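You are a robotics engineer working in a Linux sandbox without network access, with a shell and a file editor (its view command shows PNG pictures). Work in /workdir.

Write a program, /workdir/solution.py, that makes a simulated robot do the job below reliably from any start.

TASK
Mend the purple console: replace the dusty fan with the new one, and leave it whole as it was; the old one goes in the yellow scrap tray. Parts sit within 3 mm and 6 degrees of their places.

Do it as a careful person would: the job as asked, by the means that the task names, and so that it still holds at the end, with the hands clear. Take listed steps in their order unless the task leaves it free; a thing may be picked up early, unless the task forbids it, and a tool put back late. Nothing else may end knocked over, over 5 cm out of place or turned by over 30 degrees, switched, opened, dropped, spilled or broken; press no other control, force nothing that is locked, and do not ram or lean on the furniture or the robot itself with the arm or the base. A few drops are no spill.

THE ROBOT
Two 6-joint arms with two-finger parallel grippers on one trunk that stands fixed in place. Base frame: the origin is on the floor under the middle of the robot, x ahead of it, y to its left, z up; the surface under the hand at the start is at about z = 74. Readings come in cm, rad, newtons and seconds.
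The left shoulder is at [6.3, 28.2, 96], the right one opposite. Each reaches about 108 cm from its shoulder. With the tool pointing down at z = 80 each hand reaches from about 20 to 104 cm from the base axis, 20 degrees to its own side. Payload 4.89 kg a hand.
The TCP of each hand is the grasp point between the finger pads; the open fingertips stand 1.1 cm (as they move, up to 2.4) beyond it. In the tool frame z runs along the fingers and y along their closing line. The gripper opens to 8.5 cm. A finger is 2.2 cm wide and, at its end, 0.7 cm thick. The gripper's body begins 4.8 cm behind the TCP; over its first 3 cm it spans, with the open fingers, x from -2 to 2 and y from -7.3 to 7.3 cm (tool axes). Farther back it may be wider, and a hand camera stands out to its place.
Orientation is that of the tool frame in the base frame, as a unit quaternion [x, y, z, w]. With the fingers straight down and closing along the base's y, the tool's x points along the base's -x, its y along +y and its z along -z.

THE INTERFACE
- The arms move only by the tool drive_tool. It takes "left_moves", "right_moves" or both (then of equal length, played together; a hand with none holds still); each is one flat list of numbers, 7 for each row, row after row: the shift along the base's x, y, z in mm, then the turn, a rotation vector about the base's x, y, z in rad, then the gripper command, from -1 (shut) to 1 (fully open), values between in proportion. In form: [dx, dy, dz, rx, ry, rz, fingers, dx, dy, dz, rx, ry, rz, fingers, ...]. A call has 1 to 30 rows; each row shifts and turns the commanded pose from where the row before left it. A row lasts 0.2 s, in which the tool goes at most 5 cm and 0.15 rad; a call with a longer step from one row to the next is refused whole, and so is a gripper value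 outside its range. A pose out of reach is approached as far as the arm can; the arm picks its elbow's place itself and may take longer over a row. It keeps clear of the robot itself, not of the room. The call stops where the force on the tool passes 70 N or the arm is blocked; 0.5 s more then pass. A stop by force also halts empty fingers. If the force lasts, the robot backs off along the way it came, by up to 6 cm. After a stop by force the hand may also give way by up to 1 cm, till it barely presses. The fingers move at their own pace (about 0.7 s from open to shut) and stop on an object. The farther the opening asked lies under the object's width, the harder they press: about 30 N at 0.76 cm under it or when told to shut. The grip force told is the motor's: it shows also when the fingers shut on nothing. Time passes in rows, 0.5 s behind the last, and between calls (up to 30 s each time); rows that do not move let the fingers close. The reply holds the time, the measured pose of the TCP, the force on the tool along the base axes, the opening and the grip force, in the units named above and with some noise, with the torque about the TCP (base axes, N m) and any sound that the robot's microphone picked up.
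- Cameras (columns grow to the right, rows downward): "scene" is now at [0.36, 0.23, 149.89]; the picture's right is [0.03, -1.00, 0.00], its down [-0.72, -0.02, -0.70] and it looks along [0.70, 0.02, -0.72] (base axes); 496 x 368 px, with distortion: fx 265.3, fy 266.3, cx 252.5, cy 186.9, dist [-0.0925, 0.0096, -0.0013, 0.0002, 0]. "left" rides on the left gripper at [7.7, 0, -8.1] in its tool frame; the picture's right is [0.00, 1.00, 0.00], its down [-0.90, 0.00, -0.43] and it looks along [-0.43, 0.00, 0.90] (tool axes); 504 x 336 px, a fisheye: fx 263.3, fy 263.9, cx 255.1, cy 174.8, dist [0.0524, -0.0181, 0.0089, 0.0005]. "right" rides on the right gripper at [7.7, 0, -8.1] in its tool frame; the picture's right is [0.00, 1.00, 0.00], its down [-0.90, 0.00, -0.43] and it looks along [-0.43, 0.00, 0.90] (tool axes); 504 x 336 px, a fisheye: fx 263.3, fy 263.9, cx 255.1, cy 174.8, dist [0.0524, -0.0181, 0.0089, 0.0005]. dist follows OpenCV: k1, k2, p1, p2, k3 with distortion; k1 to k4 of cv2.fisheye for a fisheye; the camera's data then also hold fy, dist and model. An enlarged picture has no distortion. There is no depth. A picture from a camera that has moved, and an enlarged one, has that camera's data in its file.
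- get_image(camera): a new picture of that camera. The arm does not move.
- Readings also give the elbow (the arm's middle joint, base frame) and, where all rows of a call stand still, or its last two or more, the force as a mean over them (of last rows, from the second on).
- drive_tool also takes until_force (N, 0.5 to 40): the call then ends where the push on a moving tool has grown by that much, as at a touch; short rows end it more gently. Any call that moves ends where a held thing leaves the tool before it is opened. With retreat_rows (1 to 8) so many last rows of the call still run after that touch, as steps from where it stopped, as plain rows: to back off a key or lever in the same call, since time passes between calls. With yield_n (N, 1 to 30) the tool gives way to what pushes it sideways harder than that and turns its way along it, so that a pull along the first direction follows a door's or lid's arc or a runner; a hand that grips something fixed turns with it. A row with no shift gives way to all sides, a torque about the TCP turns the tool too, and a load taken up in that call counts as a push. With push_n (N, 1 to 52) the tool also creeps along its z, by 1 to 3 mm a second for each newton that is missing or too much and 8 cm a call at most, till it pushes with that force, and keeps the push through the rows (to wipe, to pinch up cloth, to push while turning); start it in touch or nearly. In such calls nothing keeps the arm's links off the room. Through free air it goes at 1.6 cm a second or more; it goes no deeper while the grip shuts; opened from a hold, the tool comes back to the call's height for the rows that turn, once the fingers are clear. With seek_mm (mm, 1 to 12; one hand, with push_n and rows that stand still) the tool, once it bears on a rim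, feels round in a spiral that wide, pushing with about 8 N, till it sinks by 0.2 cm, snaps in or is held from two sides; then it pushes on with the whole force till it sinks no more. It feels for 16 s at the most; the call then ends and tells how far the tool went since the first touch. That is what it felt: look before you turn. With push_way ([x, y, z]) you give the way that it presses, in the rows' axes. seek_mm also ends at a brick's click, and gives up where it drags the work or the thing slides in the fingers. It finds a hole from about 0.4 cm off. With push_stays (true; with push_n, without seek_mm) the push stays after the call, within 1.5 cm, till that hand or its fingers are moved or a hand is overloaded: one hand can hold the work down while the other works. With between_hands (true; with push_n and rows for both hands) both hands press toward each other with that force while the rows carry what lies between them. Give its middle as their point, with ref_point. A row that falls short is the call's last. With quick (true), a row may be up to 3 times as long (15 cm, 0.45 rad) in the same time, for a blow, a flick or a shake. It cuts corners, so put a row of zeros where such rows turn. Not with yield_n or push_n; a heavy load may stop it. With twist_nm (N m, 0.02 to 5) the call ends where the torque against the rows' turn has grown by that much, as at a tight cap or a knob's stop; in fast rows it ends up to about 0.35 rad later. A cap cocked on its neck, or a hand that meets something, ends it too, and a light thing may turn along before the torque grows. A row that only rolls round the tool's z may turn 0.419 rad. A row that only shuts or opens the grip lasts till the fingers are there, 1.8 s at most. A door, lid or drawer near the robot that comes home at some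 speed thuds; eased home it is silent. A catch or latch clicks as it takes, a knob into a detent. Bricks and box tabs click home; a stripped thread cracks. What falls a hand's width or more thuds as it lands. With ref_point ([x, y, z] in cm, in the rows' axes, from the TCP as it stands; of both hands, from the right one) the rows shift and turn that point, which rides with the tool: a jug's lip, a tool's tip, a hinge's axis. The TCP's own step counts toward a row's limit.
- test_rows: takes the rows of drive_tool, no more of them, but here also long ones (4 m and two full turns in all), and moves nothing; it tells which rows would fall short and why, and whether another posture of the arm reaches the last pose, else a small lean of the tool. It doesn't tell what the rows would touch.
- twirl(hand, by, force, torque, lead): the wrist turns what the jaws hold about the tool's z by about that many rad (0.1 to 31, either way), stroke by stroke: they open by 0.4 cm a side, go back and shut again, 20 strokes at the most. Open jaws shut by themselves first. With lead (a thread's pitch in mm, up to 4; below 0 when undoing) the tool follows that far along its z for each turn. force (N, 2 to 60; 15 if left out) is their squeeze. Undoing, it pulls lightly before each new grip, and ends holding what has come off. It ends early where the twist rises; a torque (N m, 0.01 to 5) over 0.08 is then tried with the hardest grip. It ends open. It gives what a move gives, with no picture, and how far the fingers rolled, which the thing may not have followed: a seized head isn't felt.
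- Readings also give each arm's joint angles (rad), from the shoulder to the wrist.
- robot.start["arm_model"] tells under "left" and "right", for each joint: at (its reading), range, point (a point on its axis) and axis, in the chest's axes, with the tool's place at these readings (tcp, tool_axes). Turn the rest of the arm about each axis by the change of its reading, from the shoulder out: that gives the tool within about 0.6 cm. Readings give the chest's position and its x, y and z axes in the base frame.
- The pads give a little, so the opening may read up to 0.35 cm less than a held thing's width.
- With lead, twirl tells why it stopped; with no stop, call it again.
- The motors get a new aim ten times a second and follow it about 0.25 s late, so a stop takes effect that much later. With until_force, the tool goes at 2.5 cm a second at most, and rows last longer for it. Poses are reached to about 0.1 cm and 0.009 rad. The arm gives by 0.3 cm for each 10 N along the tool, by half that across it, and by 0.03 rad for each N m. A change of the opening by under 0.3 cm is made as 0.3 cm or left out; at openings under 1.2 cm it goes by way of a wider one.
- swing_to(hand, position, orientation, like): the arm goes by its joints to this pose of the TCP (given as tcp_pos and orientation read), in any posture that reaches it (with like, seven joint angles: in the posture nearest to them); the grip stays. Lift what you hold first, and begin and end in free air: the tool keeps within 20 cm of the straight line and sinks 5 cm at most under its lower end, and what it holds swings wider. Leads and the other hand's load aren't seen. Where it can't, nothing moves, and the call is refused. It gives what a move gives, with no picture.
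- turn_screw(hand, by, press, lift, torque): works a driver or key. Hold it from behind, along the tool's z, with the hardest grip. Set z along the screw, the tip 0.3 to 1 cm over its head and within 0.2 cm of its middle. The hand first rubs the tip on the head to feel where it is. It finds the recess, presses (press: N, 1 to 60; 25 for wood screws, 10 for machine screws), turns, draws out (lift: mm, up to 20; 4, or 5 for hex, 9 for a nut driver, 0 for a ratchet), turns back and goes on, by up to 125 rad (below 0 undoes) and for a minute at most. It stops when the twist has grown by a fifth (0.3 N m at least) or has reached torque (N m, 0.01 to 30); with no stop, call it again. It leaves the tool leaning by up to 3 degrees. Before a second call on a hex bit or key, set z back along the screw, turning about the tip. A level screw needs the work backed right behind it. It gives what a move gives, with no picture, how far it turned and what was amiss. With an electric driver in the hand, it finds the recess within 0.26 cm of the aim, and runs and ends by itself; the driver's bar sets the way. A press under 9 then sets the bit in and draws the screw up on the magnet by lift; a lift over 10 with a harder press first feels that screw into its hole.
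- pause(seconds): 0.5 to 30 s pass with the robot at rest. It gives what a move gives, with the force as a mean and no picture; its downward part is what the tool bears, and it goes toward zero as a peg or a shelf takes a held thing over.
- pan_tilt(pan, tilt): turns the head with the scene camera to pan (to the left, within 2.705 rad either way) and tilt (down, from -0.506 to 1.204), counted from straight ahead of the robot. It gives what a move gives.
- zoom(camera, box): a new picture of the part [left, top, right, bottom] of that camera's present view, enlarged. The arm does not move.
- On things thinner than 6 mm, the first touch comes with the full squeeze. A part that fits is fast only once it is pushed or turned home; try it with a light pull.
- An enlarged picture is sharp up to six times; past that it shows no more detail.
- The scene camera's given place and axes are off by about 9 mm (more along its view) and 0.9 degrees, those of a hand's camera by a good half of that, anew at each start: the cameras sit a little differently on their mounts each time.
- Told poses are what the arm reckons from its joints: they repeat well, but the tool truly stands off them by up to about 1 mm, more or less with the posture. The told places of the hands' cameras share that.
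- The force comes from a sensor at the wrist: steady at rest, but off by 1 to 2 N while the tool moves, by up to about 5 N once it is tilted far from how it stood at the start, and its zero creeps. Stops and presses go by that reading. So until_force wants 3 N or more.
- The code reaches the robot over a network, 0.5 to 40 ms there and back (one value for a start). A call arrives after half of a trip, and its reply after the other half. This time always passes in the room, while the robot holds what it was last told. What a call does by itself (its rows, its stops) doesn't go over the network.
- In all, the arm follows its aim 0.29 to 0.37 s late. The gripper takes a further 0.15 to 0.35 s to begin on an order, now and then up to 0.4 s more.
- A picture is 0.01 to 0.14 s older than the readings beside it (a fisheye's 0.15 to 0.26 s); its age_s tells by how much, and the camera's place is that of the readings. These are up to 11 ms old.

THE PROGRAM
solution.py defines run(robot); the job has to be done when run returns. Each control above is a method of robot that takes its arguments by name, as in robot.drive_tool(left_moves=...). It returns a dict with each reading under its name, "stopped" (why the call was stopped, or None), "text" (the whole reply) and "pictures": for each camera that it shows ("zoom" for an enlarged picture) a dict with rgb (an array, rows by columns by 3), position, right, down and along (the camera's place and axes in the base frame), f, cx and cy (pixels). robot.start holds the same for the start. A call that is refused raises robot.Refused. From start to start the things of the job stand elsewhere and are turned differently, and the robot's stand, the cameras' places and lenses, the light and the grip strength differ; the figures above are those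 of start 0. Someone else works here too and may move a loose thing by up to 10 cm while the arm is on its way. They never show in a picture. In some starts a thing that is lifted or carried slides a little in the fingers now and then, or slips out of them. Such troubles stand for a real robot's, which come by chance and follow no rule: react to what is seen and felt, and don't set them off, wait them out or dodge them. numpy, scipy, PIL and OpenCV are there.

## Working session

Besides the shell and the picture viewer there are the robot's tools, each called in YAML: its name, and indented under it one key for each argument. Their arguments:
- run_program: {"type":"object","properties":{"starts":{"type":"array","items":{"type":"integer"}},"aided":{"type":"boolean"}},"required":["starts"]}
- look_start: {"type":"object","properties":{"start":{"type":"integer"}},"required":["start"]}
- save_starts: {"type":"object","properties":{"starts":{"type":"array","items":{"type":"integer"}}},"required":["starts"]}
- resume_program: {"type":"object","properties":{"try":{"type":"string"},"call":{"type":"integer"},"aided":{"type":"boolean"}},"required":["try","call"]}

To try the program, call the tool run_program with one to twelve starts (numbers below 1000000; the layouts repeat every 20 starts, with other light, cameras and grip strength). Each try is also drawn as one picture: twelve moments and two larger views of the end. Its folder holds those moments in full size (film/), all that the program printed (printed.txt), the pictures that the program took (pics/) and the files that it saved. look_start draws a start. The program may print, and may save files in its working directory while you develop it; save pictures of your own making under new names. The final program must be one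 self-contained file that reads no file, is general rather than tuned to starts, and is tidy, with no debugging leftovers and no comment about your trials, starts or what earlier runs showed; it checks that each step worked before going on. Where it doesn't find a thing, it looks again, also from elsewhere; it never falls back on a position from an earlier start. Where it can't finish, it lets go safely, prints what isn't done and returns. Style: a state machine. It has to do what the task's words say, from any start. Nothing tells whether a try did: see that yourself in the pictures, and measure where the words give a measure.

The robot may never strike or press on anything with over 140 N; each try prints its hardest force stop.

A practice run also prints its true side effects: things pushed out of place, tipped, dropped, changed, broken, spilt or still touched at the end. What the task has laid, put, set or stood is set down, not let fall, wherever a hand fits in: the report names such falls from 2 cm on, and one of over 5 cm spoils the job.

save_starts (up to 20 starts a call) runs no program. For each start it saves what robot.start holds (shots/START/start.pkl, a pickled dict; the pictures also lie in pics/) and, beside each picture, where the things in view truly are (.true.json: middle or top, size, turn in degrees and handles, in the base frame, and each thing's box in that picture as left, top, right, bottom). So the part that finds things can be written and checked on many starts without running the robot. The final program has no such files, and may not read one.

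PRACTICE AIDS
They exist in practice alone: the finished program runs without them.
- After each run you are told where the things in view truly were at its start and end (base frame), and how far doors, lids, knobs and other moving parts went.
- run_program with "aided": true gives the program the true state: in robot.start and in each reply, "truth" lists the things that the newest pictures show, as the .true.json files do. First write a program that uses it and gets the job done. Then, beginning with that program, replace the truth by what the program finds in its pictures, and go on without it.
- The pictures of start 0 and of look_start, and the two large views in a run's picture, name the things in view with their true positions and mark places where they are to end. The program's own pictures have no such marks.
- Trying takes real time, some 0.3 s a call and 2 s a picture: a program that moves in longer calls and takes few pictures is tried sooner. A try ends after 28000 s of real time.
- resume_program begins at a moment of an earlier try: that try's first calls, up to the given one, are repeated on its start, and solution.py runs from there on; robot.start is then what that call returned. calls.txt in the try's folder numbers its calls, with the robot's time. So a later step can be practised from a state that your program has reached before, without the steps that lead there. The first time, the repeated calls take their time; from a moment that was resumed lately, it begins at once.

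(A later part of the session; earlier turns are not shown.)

```bash
cd /workdir && sed -n 355,395p src/z_job.py && cat src/a_geom.py src/b_shapes.py
```

```text
            if beneath.relative is None:
                beneath.put(self.case.pose @ beneath.seat, self.case)

    def ground(self, part, T):
        """The height at which a part would lie flat here."""
        if self.case.covers(T):
            return self.mat_top + part.seat[2, 3]
        if self.tray.covers(T):
            return self.mat_top + TRAY_FLOOR
        return min((self.mat_top, self.table_top), key=lambda z: abs(z - T[2, 3]))

    def obstacles(self):
        """The boxes of the table and of all that stands on it, but for the step's part."""
        table = (pose(z=self.table_top), np.array([-200, -200, -5]), np.array([200, 200, 0]))
        return [table] + [box for thing in [self.mat] + self.things if thing is not self.part for box in thing.boxes()]

    # ----- Looking -----

    def survey_mat(self):
        """Rough places of the mat and the things on it; tells whether the console was seen."""
        view = self.head.look()
        points, image, seen = view.plan(np.array([70.0, 0.0, self.mat_top]), 60.0, 2)
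        mask = teal(*image.transpose(2, 0, 1)) & seen
        patch = largest_patch(points, cv2.dilate(mask.astype(np.uint8), None))
        if patch is None or not 30 < patch_pose(patch, 0.0)[1] < 70:
            return False
        self.mat.put(patch_pose(patch, self.mat_top)[0])
        view = self.head.look(view.told, MAT.corners(self.mat.pose, 10.0))
        for thing, z in ((self.cover, self.cover.seat[2, 3]), (self.tray, 0.0), (self.new_fan, 0.0)):
            middle = np.array([*self.mat.pose[:2, 3], self.mat_top + z + 0.7 * thing.shape.face])
            points, image, seen = view.plan(middle, MAT.radius, 6)
            mask = thing.colour(*image.transpose(2, 0, 1)) & seen & over(points, MAT.box(self.mat.pose))
            patch, thing.relative = largest_patch(points, mask), None
            if patch is not None:
                T = patch_pose(patch, self.mat_top + z)[0]
                thing.put(T if thing is self.cover else pose(*T[:3, 3], yaw_of(self.mat.pose)))
        return self.cover.relative is not None

    def look(self, *things, margin=1.5):
        """A view of these things by the right hand's camera; small ones get a wider margin."""
        corners = [t.shape.corners(t.pose, max(margin, 7.0 - t.shape.radius)) for t in things if t]
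"""Replace the fan of the purple console.

The right hand does the work and finds each part with its own camera, by fitting the part's edges to
enlarged pictures. The left hand only holds the case down while the cover is pulled off its clips.
The state machine that runs the job is the class Repair at the end.
"""
from collections import Counter
from enum import Enum, auto

import cv2
import numpy as np
from scipy.optimize import least_squares
from scipy.spatial.transform import Rotation

# -------------------------------------------------------------------------------------------------
# Poses: 4 x 4 matrices, lengths in cm. Boxes: (pose, low corner, high corner).
# -------------------------------------------------------------------------------------------------

DOWN = np.diag([-1.0, 1.0, -1.0, 1.0])  # fingers straight down, the hand camera on the -x side


def pose(x=0.0, y=0.0, z=0.0, yaw=0.0):
    """A level pose; yaw in degrees."""
    c, s = np.cos(np.radians(yaw)), np.sin(np.radians(yaw))
    return np.array([[c, -s, 0, x], [s, c, 0, y], [0, 0, 1, z], [0, 0, 0, 1.0]])


def rigid(shift=(0, 0, 0), turn=(0, 0, 0)):
    """A pose from a shift and a rotation vector."""
    T = np.eye(4)
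    T[:3, :3] = Rotation.from_rotvec(turn).as_matrix()
    T[:3, 3] = shift
    return T


def inverse(T):
    U = np.eye(4)
    U[:3, :3] = T[:3, :3].T
    U[:3, 3] = -T[:3, :3].T @ T[:3, 3]
    return U


def carried(T, points):
    return np.asarray(points) @ T[:3, :3].T + T[:3, 3]


def spots(xs, ys, z):
    return np.array([(x, y, z) for x in xs for y in ys], float)


def raised(T, dz):
    return pose(z=dz) @ T


def at_height(T, z):
    return raised(T, z - T[2, 3])


def turn_of(T):
    return Rotation.from_matrix(T[:3, :3]).as_rotvec()


def yaw_of(T):
    return np.degrees(np.arctan2(T[1, 0] - T[0, 1], T[0, 0] + T[1, 1]))


def levelled(T, z):
    return pose(T[0, 3], T[1, 3], z, yaw_of(T))


def wrapped(degrees, middle=0.0, period=360.0):
    """The equivalent angle that lies nearest to middle."""
    return middle + (degrees - middle + period / 2) % period - period / 2


def close(A, B, distance, degrees):
    D = inverse(A) @ B
    return np.linalg.norm(D[:3, 3]) < distance and np.degrees(np.linalg.norm(turn_of(D))) < degrees


def over(points, box, margin=0.0):
    """Which points lie over or under a box that is widened by margin."""
    T, low, high = box
    xy = carried(inverse(T), points)[..., :2]
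    return np.all((xy > low[:2] - margin) & (xy < high[:2] + margin), axis=-1)


def headroom(points, boxes, margin):
    """For each point, its height over the highest of the boxes there."""
    tops = [np.where(over(points, box, margin), box[0][2, 3] + box[2][2], -np.inf) for box in boxes]
    return points[:, 2] - np.max(tops, axis=0)


# -------------------------------------------------------------------------------------------------
# Shapes. A shape's frame is the middle of its underside, with the axes of the console's case:
# y runs along the case, from the heat sink to the fan.
# -------------------------------------------------------------------------------------------------

SPACING = 0.25  # of the points along an edge


def rectangle(hx, hy, radius, far_radius=None):
    """Points and outward normals of a rounded rectangle; far_radius is that of its +y corners."""
    far_radius = radius if far_radius is None else far_radius
    corners = [(1, 1, far_radius), (-1, 1, far_radius), (-1, -1, radius), (1, -1, radius)]
    points, normals = [], []
    for k, (sx, sy, r) in enumerate(corners):
        middle = np.array([sx * (hx - r), sy * (hy - r)])
        for t in fractions(r * np.pi / 2):
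            normals.append([np.cos((k + t) * np.pi / 2), np.sin((k + t) * np.pi / 2)])
            points.append(middle + r * np.array(normals[-1]))
        tx, ty, tr = corners[(k + 1) % 4]
        out = np.array([np.cos((k + 1) * np.pi / 2), np.sin((k + 1) * np.pi / 2)])
        a, b = middle + r * out, np.array([tx * (hx - tr), ty * (hy - tr)]) + tr * out
        for t in fractions(np.linalg.norm(b - a)):
            points.append(a + t * (b - a))
            normals.append(out)
    return np.array(points), np.array(normals)


def fractions(length):
    n = int(round(length / SPACING))
    return (np.arange(n) + 0.5) / max(n, 1)


def ring(radius):
    angles = np.linspace(0, 2 * np.pi, max(12, int(2 * np.pi * radius / SPACING)), endpoint=False)
    normals = np.c_[np.cos(angles), np.sin(angles)]
    return radius * normals, normals


def copies(outline, *middles):
    points, normals = outline
    return np.vstack([points + middle for middle in middles]), np.tile(normals, (len(middles), 1))


def lines(*ends):
    points, normals = [], []
    for a, b in np.array(ends, float):
        length = np.linalg.norm(b - a)
        for t in np.linspace(0.2, 0.8, max(4, int(length / SPACING / 2))):
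            points.append(a + t * (b - a))
            normals.append(np.array([b[1] - a[1], a[0] - b[0]]) / length)
    return np.array(points), np.array(normals)


def basin(hx, hy, height, wall, floor):
    """The solids of an open box."""
    return [((-hx, -hy, 0), (wall - hx, hy, height)), ((hx - wall, -hy, 0), (hx, hy, height)),
            ((-hx, -hy, 0), (hx, wall - hy, height)), ((-hx, hy - wall, 0), (hx, hy, height)),
            ((wall - hx, wall - hy, 0), (hx - wall, hy - wall, floor))]


def posts(radius, height, *middles):
    return [((x - radius, y - radius, 0), (x + radius, y + radius, height)) for x, y in middles]


class Shape:
    """The edges by which a thing is recognised, and the room that it takes.

    Each edge is (outline, height, foot). One with a foot is a wall that goes down to that height
    and shows its lower edge too, where it faces the camera. The first edge bounds the top face,
    and the last dim ones may be lost in shadow.
    The shape repeats after a turn by period, and nearly does after each move in look_alikes.
    A hollow shape lists its solids as (low corner, high corner); they can hide its own edges.
    """

    def __init__(self, size, edges, dim=0, period=360, look_alikes=(), solids=()):
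        self.size, self.period, self.look_alikes = np.array(size, float), period, look_alikes
        self.solids, self.face = np.array(solids, float), edges[0][1]
        points, normals, twins, groups = [], [], [], []
        for k, ((xy, normal), height, foot) in enumerate(edges):
            for z, twin in [(height, height)] if foot is None else [(height, foot), (foot, height)]:
                points.append(np.c_[xy, np.full(len(xy), z)])
                normals.append(np.c_[normal, np.zeros(len(xy))])
                twins.append(np.full(len(xy), twin - z))
                groups.append(4 * k + 2 * (twin > z) + (len(xy) > 60) * (np.abs(normal[:, 0]) > 0.707))
        self.points, self.normals = np.vstack(points), np.vstack(normals)
        self.tangents = np.cross([0.0, 0.0, 1.0], self.normals)
        self.to_twin, self.groups = np.concatenate(twins), np.concatenate(groups)
        self.clear_groups = 4 * (len(edges) - dim)  # the groups with lower numbers are the clear ones
        self.least_groups = 0.6 * len(set(self.groups[(self.to_twin <= 0) & (self.groups < self.clear_groups)]))
        self.radius = np.linalg.norm(self.size[:2]) / 2

    def solid_boxes(self, T):
        return [(T, low, high) for low, high in self.solids]

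    def box(self, T):
        return T, self.size * (-0.5, -0.5, 0), self.size * (0.5, 0.5, 1)

    def corners(self, T, margin=0.0):
        hx, hy = self.size[:2] / 2 + margin
        return carried(T, [(x, y, z) for x in (-hx, hx) for y in (-hy, hy) for z in (0, self.face)])

    def underside(self, T):
        xs, ys = (np.linspace(-side / 2, side / 2, int(side) + 1) for side in self.size[:2])
        return carried(T, spots(xs, ys, 0.0))

    def turned_like(self, T, other):
        """Of the poses that look the same as T, the one whose yaw is nearest to that of other."""
        return T @ pose(yaw=wrapped(yaw_of(T), yaw_of(other), self.period) - yaw_of(T))

    def offset(self, A, B):
        """How far the corners lie apart at two poses."""
        return np.linalg.norm(self.corners(A) - self.corners(B), axis=1).max()


BRACKET_POSTS, DUCT_POSTS, DUCT_OPENING = [(-3.7, 3.6), (3.7, 3.6)], [(0, -7.2), (0, 7.2)], (0, 3.6)
HEAT_SINK = ((-2.8, -6.5, 0), (2.8, -0.3, 3.1))
CASE = Shape((12.6, 17.6, 1.8), [
    (rectangle(6.3, 8.8, 1.23), 1.8, 0.0),
    (rectangle(6.025, 8.52, 0.96), 1.8, None),
    (rectangle(5.7, 8.2, 0.5), 0.6, None)],
    dim=1, period=180,
    solids=basin(6.3, 8.8, 1.8, 0.5, 0.6) + [HEAT_SINK]
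    + posts(0.4, 2.44, *BRACKET_POSTS) + posts(0.2, 3.0, *BRACKET_POSTS)
    + posts(0.4, 3.2, *DUCT_POSTS) + posts(0.2, 3.9, *DUCT_POSTS))
COVER = Shape((12.6, 17.6, 3.87), [
    (rectangle(6.3, 8.8, 1.23), 2.75, 0.0),
    (rectangle(2.12, 6.52, 0.88), 3.87, 2.75)], period=180)
DUCT = Shape((5.8, 16.0, 0.9), [
    (rectangle(2.9, 8.0, 0.62), 0.9, 0.0),
    (copies(ring(2.09), DUCT_OPENING), 0.9, None),
    (copies(ring(0.28), *DUCT_POSTS), 0.9, None),
    (lines(*[((x, -5.6), (x, -0.4)) for x in (-1.88, -1.72, 1.72, 1.88)]), 0.9, None)],
    look_alikes=[pose(yaw=180)])
BRACKET = Shape((8.8, 1.6, 0.75), [
    (rectangle(4.4, 0.8, 0.53), 0.75, 0.0),
    (copies(ring(0.28), (-3.7, 0), (3.7, 0)), 0.75, None)], period=180)
FAN_EDGES = [
    (rectangle(2.78, 2.78, 0.05, 1.4), 1.8, 0.0),
    (ring(0.75), 1.72, None),
    (lines(((0, -2.7), (0.7, -2.1)), ((-0.7, -2.1), (0, -2.7))), 1.8, None)]
INTAKE = (ring(2.01), 1.8, None)  # on the old fan it is hidden under dust
QUARTER_TURNS = [pose(yaw=yaw) for yaw in (90, 180, 270)]
OLD_FAN = Shape((5.6, 5.6, 1.8), FAN_EDGES, look_alikes=QUARTER_TURNS)
NEW_FAN = Shape((5.6, 5.6, 1.8), FAN_EDGES + [INTAKE], look_alikes=QUARTER_TURNS)
TRAY_FLOOR = 0.4
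TRAY = Shape((11.2, 11.2, 2.6), [(rectangle(5.58, 5.58, 0.6), 2.6, 0.0)], period=90,
             solids=basin(5.6, 5.6, 2.6, 0.4, TRAY_FLOOR))
MAT_THICKNESS = 0.7
MAT = Shape((23.0, 52.0, 0.0), [(rectangle(11.5, 26.0, 0.5), 0.0, None)], period=180)  # its top alone
```

```bash
cd /workdir && cat src/c_view.py src/d_things.py; cat tools/rep.sh tools/mis.sh
```

```text
# -------------------------------------------------------------------------------------------------
# Pictures, and how shapes are found in them
# -------------------------------------------------------------------------------------------------

FAINT = 0.012  # the relative change of colour per pixel from which on it counts as an edge
NEAR, FAR = (3, 3, 2, 2), (10, 7, 5, 3, 2, 2)  # how many pixels away a fit seeks edges, round by round


def camera_pose(picture):
    axes = np.array([picture["right"], picture["down"], picture["along"]], float).T
    return rigid(picture["position"], Rotation.from_matrix(axes).as_rotvec())


def sample(image, pixels):
    """The image's values at these (column, row) places, of any leading shape."""
    flat = np.asarray(pixels, np.float32).reshape(-1, 2)
    rows = len(flat) // 1024 + 1
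    grid = np.zeros((rows * 1024, 2), np.float32)
    grid[:len(flat)] = flat
    values = cv2.remap(image, grid.reshape(rows, 1024, 2), None, cv2.INTER_LINEAR,
                       borderMode=cv2.BORDER_REPLICATE)
    return values.reshape(rows * 1024, -1)[:len(flat)].reshape(*np.shape(pixels)[:-1], image.shape[2])


def doubled(directions):
    """Unit vectors at twice the angle, so that opposite directions become the same."""
    x, y = directions[..., 0], directions[..., 1]
    return np.stack([x * x - y * y, 2 * x * y], axis=-1)


def edge_field(image):
    """The doubled direction across the edge at each pixel; its length nears 1 on a clear edge.

    A change of hue counts for more than one of brightness, which may be a shadow.
    """
    grey = image.mean(axis=2, keepdims=True)
    image = grey + 2.5 * (image - grey)
    level = cv2.GaussianBlur(grey, (0, 0), 1.5)[..., None] + 30.0
    gx, gy = (cv2.Sobel(image, cv2.CV_32F, dx, 1 - dx) / (8.0 * level) for dx in (1, 0))
    xx, yy, xy = (cv2.GaussianBlur((a * b).sum(axis=2), (0, 0), 0.7) for a, b in ((gx, gx), (gy, gy), (gx, gy)))
    return np.dstack([xx - yy, 2 * xy]) / (xx + yy + 4 * FAINT ** 2)[..., None]


class View:
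    """An enlarged, hence undistorted, picture and the place that it was taken from."""

    def __init__(self, picture, mount):
        self.smooth = cv2.GaussianBlur(np.asarray(picture["rgb"], np.float32), (0, 0), 0.9)
        self.field = edge_field(self.smooth)
        self.f, self.centre = picture["f"], np.array([picture["cx"], picture["cy"]])
        self.told = camera_pose(picture)
        self.camera = self.told @ mount
        self.blinds = []  # the boxes that hide what lies behind them

    def project(self, points):
        local = (np.asarray(points) - self.camera[:3, 3]) @ self.camera[:3, :3]
        return self.f * local[..., :2] / np.maximum(local[..., 2:], 0.1) + self.centre

    def in_frame(self, pixels):
        return np.all((pixels > 3) & (pixels < np.array(self.smooth.shape[1::-1]) - 4), axis=-1)

    def shows(self, points, more_blinds=()):
        seen = self.in_frame(self.project(points))
        for T, low, high in [*self.blinds, *more_blinds]:
            U = inverse(T)
            eye = carried(U, self.camera[:3, 3])
            rays = carried(U, points) - eye
            rays[np.abs(rays) < 1e-9] = 1e-9
            a, b = (low - eye) / rays, (high - eye) / rays
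            enter, leave = np.minimum(a, b).max(-1), np.maximum(a, b).min(-1)
            seen &= ~((enter < leave) & (enter < 0.98) & (leave > 0.0))
        return seen

    def edges(self, shape, T):
        """The points of the shape's edges, their pixels, and the directions along and across them."""
        points = carried(T, shape.points)
        pixels = self.project(points)
        along = self.project(points + 0.01 * shape.tangents @ T[:3, :3].T) - pixels
        along /= np.linalg.norm(along, axis=1, keepdims=True) + 1e-12
        return points, pixels, along, np.c_[along[:, 1], -along[:, 0]]

    def faces(self, shape, T):
        """At which points of its edges the shape's side is turned to the camera."""
        return np.sum((carried(inverse(T), self.camera[:3, 3]) - shape.points) * shape.normals, axis=1) > 0

    def plan(self, middle, radius, density, lean=(0, 0, 0)):
        """The plane round middle as seen from above: its points, their colours, and which are seen."""
        span = np.arange(-int(radius * density), int(radius * density) + 1) / density
        points = carried(rigid(middle, lean), np.stack([*np.meshgrid(span, span), np.zeros((len(span),) * 2)], -1))
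        pixels = self.project(points)
        shrink = self.f / np.linalg.norm(middle - self.camera[:3, 3]) / density
        image = cv2.GaussianBlur(self.smooth, (0, 0), max(0.3, 0.4 * shrink))
        return points, sample(image, pixels), self.in_frame(pixels)


class Match:
    """A shape's visible edge points in a view, each paired with the best edge within reach pixels."""

    def __init__(self, view, shape, T, reach):
        points, pixels, along, across = view.edges(shape, T)
        facing = view.faces(shape, T)
        twins = view.project(points + np.outer(shape.to_twin, T[:3, 2]))
        wall = np.abs(np.sum((twins - pixels) * across, axis=1))
        blurred_together = facing & (wall < 4.0) & ((shape.to_twin > 0) | (wall > 0.8))
        keep = view.shows(points, shape.solid_boxes(T)) & (facing | (shape.to_twin <= 0)) & ~blurred_together
        self.points, self.groups, self.across = shape.points[keep], shape.groups[keep], across[keep]

        steps = np.arange(-reach - 1.5, reach + 1.51, 0.5)
        spots = pixels[keep][:, None] + steps[:, None] * self.across[:, None]
        strip = np.mean([sample(view.smooth, spots + k * along[keep][:, None]) for k in range(-2, 3)], axis=0)
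        slope = np.linalg.norm(strip[:, 4:] - strip[:, :-4], axis=2) / 2
        level = np.mean(strip[:, 5:-1] + strip[:, 1:-5], axis=2) / 2
        inner, steps = slope[:, 1:-1], steps[3:-3]
        contrast = inner / (level + 30.0) * ((inner >= slope[:, :-2]) & (inner > slope[:, 2:]))
        merit = contrast / (contrast + 0.05) * np.exp(-0.5 * (steps / (0.7 * reach)) ** 2)
        rows, best = np.arange(len(merit)), merit.argmax(axis=1)
        before, here, after = (slope[rows, best + k] for k in range(3))
        nudge = np.clip(0.25 * (before - after) / np.minimum(before - 2 * here + after, -1e-6), -0.25, 0.25)
        self.found = pixels[keep] + (steps[best] + nudge)[:, None] * self.across
        self.firmness = np.clip((contrast[rows, best] - FAINT) / 0.05, 0.0, 1.0)

    def errors(self, view, T):
        return np.sum((view.project(carried(T, self.points)) - self.found) * self.across, axis=1)


def fit(view, shape, guess, spread, pivot=None, reaches=FAR):
    """The shape's pose near a guess; spread holds the likely shifts and turns in pivot's axes.

    Blur makes bright things look larger, so each group of edges may also move outward as a whole.
    """
    pivot = guess @ pose(z=shape.face) if pivot is None else pivot
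    rest, groups = inverse(pivot) @ guess, np.unique(shape.groups)
    swelling = 0.25 + 0.01 * view.f / np.linalg.norm(guess[:3, 3] - view.camera[:3, 3])
    stiffness = np.concatenate([spread, np.full(len(groups), swelling)]) ** -2.0
    q = np.zeros(len(stiffness))

    def place(q):
        return pivot @ rigid(q[:3], q[3:6]) @ rest

    for reach in reaches:
        match = Match(view, shape, place(q), reach)
        errors = match.errors(view, place(q))
        slopes = np.array([(match.errors(view, place(q[:6] + 1e-4 * e)) - errors) / 1e-4 for e in np.eye(6)]).T
        slopes = np.hstack([slopes, match.groups[:, None] == groups])
        errors, step = errors + slopes[:, 6:] @ q[6:], np.zeros(len(q))
        for _ in range(5):
            misfit = (errors + slopes @ step) / (0.3 * reach)
            weights = match.firmness / (1.0 + misfit ** 2) ** 2 / (0.5 * reach) ** 2
            normal = slopes.T @ (weights[:, None] * slopes) + np.diag(stiffness)
            step = -np.linalg.solve(normal, slopes.T @ (weights * errors) + stiffness * q)
        q += step
    return place(q)


def aligned(view, shape, T):
    """T after the small level shift that lays most of the shape's edges on edges of the picture.

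    Where edges run close together, a fit alone may settle on the wrong one.
    """
    points, _, _, across = view.edges(shape, T)
    keep = view.shows(points, shape.solid_boxes(T)) & (view.faces(shape, T) | (shape.to_twin <= 0))
    shifts = spots(*[np.linspace(-0.6, 0.6, 21)] * 2, 0.0)
    field = sample(view.field, view.project(points[keep] + shifts[:, None]))
    return pose(*shifts[np.sum(field * doubled(across[keep]), axis=(1, 2)).argmax()]) @ T


def agreement(view, shape, T):
    """How well the picture bears out the shape's upper edges, from 0 to 1.

    The worst clear edge counts as much as all together; a wall's foot can stand in for its top.
    """
    points, pixels, _, across = view.edges(shape, T)
    upper = shape.to_twin <= 0
    seen = view.shows(points, shape.solid_boxes(T)) & upper
    groups = [g for g in np.unique(shape.groups) if np.sum(seen & (shape.groups == g)) >= 6]
    clear = [g for g in groups if g < shape.clear_groups]
    if seen.sum() < 0.28 * upper.sum() or len(clear) < shape.least_groups or T[2, 2] < 0.75:
        return 0.0
    feet = view.project(points + np.outer(shape.to_twin * view.faces(shape, T), T[:3, 2]))
    top, foot = (np.sum(sample(view.field, where) * doubled(across), axis=1) for where in (pixels, feet))
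    overall = np.mean([top[seen & (shape.groups == g)].mean() for g in groups])
    worst = min(np.maximum(top, foot)[seen & (shape.groups == g)].mean() for g in clear)
    return (overall + worst) / 2


def candidates(view, shape, guess, radius, heights, lean, density=4):
    """Rough poses with this lean at which the shape's top face may lie within radius of a guess, best first."""
    on_face = shape.points[:, 2] == shape.face
    half = int(np.ceil(shape.radius * density)) + 1
    yaws = np.linspace(0, shape.period, int(np.radians(shape.period) * shape.radius / 0.5), endpoint=False)
    templates = []
    for yaw in yaws:
        T, template = pose(yaw=yaw), np.zeros((2 * half + 1, 2 * half + 1, 2), np.float32)
        columns, rows = np.round(carried(T, shape.points[on_face])[:, :2] * density + half).astype(int).T
        np.add.at(template, (rows, columns), doubled(carried(T, shape.normals[on_face])) / on_face.sum())
        templates.append(template)
    found = []
    for z in heights:
        middle = np.array([guess[0, 3], guess[1, 3], z + shape.face])
        points, image, seen = view.plan(middle, radius + half / density, 2 * density, lean)
        field = cv2.GaussianBlur(edge_field(image) * seen[..., None], (0, 0), 1.2)[::2, ::2].copy()
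        for yaw, template in zip(yaws, templates):
            scores = cv2.matchTemplate(field, template, cv2.TM_CCORR)
            for _ in range(3):
                _, score, _, (column, row) = cv2.minMaxLoc(scores)
                found.append((score, yaw, *points[2 * (row + half), 2 * (column + half)]))
                cv2.circle(scores, (column, row), 2 * density, -1.0, -1)
    return [rigid(place, lean) @ pose(z=-shape.face, yaw=yaw) for _, yaw, *place in sorted(found, reverse=True)[:400]]


def mount_from(sightings, T, z_spread):
    """The hand camera's true place on its mount and the level pose, near T, of the cover that it saw.

    Each sighting is a view and the cover's pose as fitted to that view alone.
    Also gives the misfit that is left, in pixels.
    """
    marks = []
    for view, seen_at in sightings:
        points = COVER.points[view.shows(carried(seen_at, COVER.points)) & (COVER.to_twin <= 0)][::4]
        marks.append((view, points, view.project(carried(seen_at, points))))
    spread = np.array([0.6, 0.6, 1.2, 0.015, 0.015, 0.015, 5.0, 5.0, z_spread, 20.0])

    def errors(q):
        mount, cover, misses = rigid(q[:3], q[3:6]), T @ pose(*q[6:]), []
        for view, points, pixels in marks:
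            local = carried(inverse(view.told @ mount) @ cover, points)
            misses.append((view.f * local[:, :2] / local[:, 2:] + view.centre - pixels).ravel())
        return np.concatenate([q / spread] + misses)

    q = least_squares(errors, np.zeros(10), x_scale=spread).x
    return rigid(q[:3], q[3:6]), T @ pose(*q[6:]), np.sqrt(np.mean(errors(q)[10:] ** 2))


# -------------------------------------------------------------------------------------------------
# The things of the job
# -------------------------------------------------------------------------------------------------


def purple(r, g, b):
    return (r > 1.1 * g) & (b > 1.25 * g + 3)


def teal(r, g, b):
    return (g > 1.3 * r + 5) & (b > 1.2 * r + 5) & (g > 0.75 * b)


def yellow(r, g, b):
    return (r > 1.7 * b + 10) & (g > 1.4 * b + 5)


def green(r, g, b):
    return (g > 1.25 * r + 5) & (g > 1.15 * b + 3)


def blue(r, g, b):
    return (b > 1.1 * r) & (b > 1.05 * g)


def pale(r, g, b):
    return (max(r, g, b) < 1.55 * min(r, g, b)) & (g > 25)


def dusty(r, g, b):
    return pale(r, g, b) & (g < 1.2 * r)


class Thing:
    """Something to be found by its shape, and by a colour that shows at some spots on it."""

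    def __init__(self, name, shape, colour, colour_spots):
        self.name, self.shape, self.colour, self.colour_spots = name, shape, colour, colour_spots
        self.holder = self.relative = None
        self.trusted = False  # whether it is taken to be where the hand camera last saw it

    @property
    def pose(self):
        return self.relative if self.holder is None else self.holder.pose @ self.relative

    def put(self, T, holder=None):
        """Note the thing's pose, and the case or tray with which it moves."""
        self.holder, self.relative = holder, T if holder is None else inverse(holder.pose) @ T

    def boxes(self):
        if self.relative is None:
            return []
        return self.shape.solid_boxes(self.pose) or [self.shape.box(self.pose)]

    def covers(self, T, margin=0.0):
        return self.relative is not None and bool(over(T[:3, 3], self.shape.box(self.pose), margin))

    def has_its_colour(self, view, T):
        points = carried(T, self.colour_spots)
        points = points[view.shows(points, self.shape.solid_boxes(T))]
        return len(points) > 0 and self.colour(*np.median(sample(view.smooth, view.project(points)), axis=0))


class Part(Thing):
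    """A thing that is handled.

    seat is its pose in the case, and clipped says that it snaps in there. Each of grips is
    (x, y, yaw) of the tool in the part's frame, best first; the fingertips then end at the height
    tips over its underside, and width apart. It is laid aside this far to the left of the case.
    """

    def __init__(self, name, shape, colour, colour_spots, seat, width, tips, grips, aside, clipped=False):
        super().__init__(name, shape, colour, colour_spots)
        self.seat, self.width, self.tips, self.grips, self.aside = seat, width, tips, grips, aside
        self.clipped = self.fast = clipped


def make_mat():
    return Thing("mat", MAT, teal, spots((-9.0, 9.0), (-20.0, -10.0, 0.0, 10.0, 20.0), 0.0))


def make_case():
    return Thing("case", CASE, blue, spots((-5.3, -3.4, 3.4, 5.3), (-7.2, -4.1, 0.3, 1.2, 6.0, 7.0), 0.6))


def make_tray():
    return Thing("scrap tray", TRAY, yellow, spots((-4.5, 0, 4.5), (-4.5, 4.5), 1.5))


def make_fan(name, shape, hub_colour):
    # The first grip keeps the fingers off the bracket's posts, which stand beside the fan's middle.
    grips = [(0, -2.0, 90), (0, -1.0, 90), (0, 0, 90), (0, 0, 0), (-1.2, 0, 0), (1.2, 0, 0), (0, 1.0, 90)]
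    return Part(name, shape, hub_colour, spots((-0.25, 0.25), (-0.25, 0.25), 1.8),
                seat=pose(0, 3.6, 0.6), width=5.6, tips=0.95, grips=grips, aside=-6.0)


def make_bracket():
    return Part("fan bracket", BRACKET, pale, spots((-2.5, -1, 0, 1, 2.5), (0,), 0.75),
                seat=pose(0, 3.6, 2.44), width=1.6, tips=0.17,
                grips=[(x, 0, 0) for x in (0, -1.2, 1.2, -2.4, 2.4, -3.4, 3.4)], aside=0.0, clipped=True)


def make_duct():
    return Part("air duct", DUCT, pale, spots((-2.3, 2.3), (-6, -3, 0, 6.5), 0.9),
                seat=pose(0, 0, 3.2), width=5.8, tips=0.16,
                grips=[(0, y, 90) for y in (0, -1.5, 1.5, -3, 3, -5, 5)], aside=13.0)


def make_cover():
    return Part("cover", COVER, purple, spots((-5, -4, 4, 5), (-6, -2, 2, 6), 2.75),
                seat=pose(0, 0, 1.8), width=4.24, tips=3.0,
                grips=[(0, y, 90) for y in (0, -2.5, 2.5)], aside=-19.0, clipped=True)


LYING = (1.0, 1.0, 0.08, 0.003, 0.003, 0.2)  # spreads for fit: level, at a known height
LOOSE = (1.0, 1.0, 0.7, 0.12, 0.12, 0.2)  # anyhow
GRIPPED = (0.6, 0.15, 0.5, 0.008, 0.15, 0.03)  # between the pads, in the tool's axes
LEANS = [(0, 0, 0), (0, -0.33, 0), (0, 0.33, 0), (0.33, 0, 0), (-0.33, 0, 0)]  # flat, or propped on an edge

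# The agreements from which on a shape counts as seen: where it was expected, elsewhere, and beyond doubt.
PLAUSIBLE, CONVINCING, CERTAIN = 0.5, 0.6, 0.7


def best_of(view, shape, poses):
    """Of these poses, the one that the picture bears out best, and its agreement."""
    return max(((T, agreement(view, shape, T)) for T in poses), key=lambda pair: pair[1], default=(None, 0.0))


def recognise(view, thing, guess, radius, heights, spread):
    """The thing's pose: at the guess, or else within radius of it and near one of these heights."""
    shape = thing.shape

    def refined(rough):
        rough = aligned(view, shape, fit(view, shape, shape.turned_like(rough, guess), LYING, reaches=(12, 8, 5, 3)))
        rounds = (NEAR, FAR) if spread == LOOSE else (NEAR,)
        T, _ = best_of(view, shape, [fit(view, shape, rough, spread, reaches=reaches) for reaches in rounds])
        return [T] + [fit(view, shape, T @ move, spread, reaches=NEAR) for move in shape.look_alikes]

    T, rating = best_of(view, shape, refined(guess))
    if not (thing.trusted or thing.has_its_colour(view, T)):
        rating = 0.0
    for lean in LEANS if spread == LOOSE else LEANS[:1]:
        if rating >= CERTAIN:
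            break
        starts = []
        for rough in candidates(view, shape, guess, radius, heights, lean):
            fresh = all(shape.offset(rough, other) > 0.9 for other in starts)
            if len(starts) < 8 and fresh and thing.has_its_colour(view, rough):
                starts.append(rough)
        poses = [U for rough in starts for U in refined(rough) if thing.has_its_colour(view, U)]
        rival = best_of(view, shape, poses)
        if rival[1] > max(rating, CONVINCING):
            T, rating = rival
    return T if rating > PLAUSIBLE else None


def recognise_gripped(view, part, tool, held):
    """The part's pose in the tool's frame: as it was held, or as it has slid between the pads."""
    shape, guess = part.shape, tool @ held
    T, rating = best_of(view, shape, [fit(view, shape, guess, GRIPPED, tool, reaches) for reaches in (NEAR, FAR)])
    if rating < CERTAIN:
        slides = [rigid((x, 0, z), (0, turn, 0)) for x in (-0.7, 0, 0.7) for z in (0, 0.6) for turn in (-0.15, 0, 0.15)]
        slides += [pose(x) for x in np.arange(-shape.radius, shape.radius, 0.6)]
        poses = [fit(view, shape, tool @ slide @ held, GRIPPED, tool) for slide in slides]
        T, rating = best_of(view, shape, [T, fit(view, shape, guess, LOOSE)] + poses)
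    return inverse(tool) @ T if rating > PLAUSIBLE else None


def largest_patch(points, mask):
    """The x and y of the points in the largest patch of a plan's mask, or None."""
    count, labels, stats, _ = cv2.connectedComponentsWithStats(mask.astype(np.uint8))
    if count < 2:
        return None
    return points[labels == 1 + stats[1:, cv2.CC_STAT_AREA].argmax()][:, :2].astype(np.float32)


def patch_pose(patch, z):
    """The level pose of the smallest rectangle round a patch, y along its length, and that length."""
    (x, y), (a, b), angle = cv2.minAreaRect(patch)
    return pose(x, y, z, wrapped(angle + 90 * (a > b), 0, 180)), max(a, b)
#!/bin/bash
# short report for each run dir matching the prefix
for d in /workdir/runs/$1*; do echo "== $(basename $d) $(tail -2 $d/printed.txt | tr '\n' ' ' | cut -c1-150)"; grep -B1 -E "MISHAP|Traceback|REFUSED" $d/log.txt | grep -v '^--' | cut -c1-190 | head -${2:-14}; done
#!/bin/bash
# for each mishap: the state, the mishap and the following sightings up to the next grip
for d in /workdir/runs/$1*; do grep -q MISHAP $d/log.txt && { echo "== $(basename $d)"; awk -v n=${2:-7} '/^[A-Z]+ /{st=$0} /^  (see|held) /&&!/ case /{last=$0} /MISHAP/{print st; print last; print; w=n; next} w>0&&(/^  (see|held) /&&!/ case /||/^(GRIP|DRAG|PRESS)/){print; w--; if(/^GRIP/) w=0}' $d/log.txt | sed -E 's# [0-9.]+(/[-0-9.]+)+##' | cut -c1-150; }; done
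```

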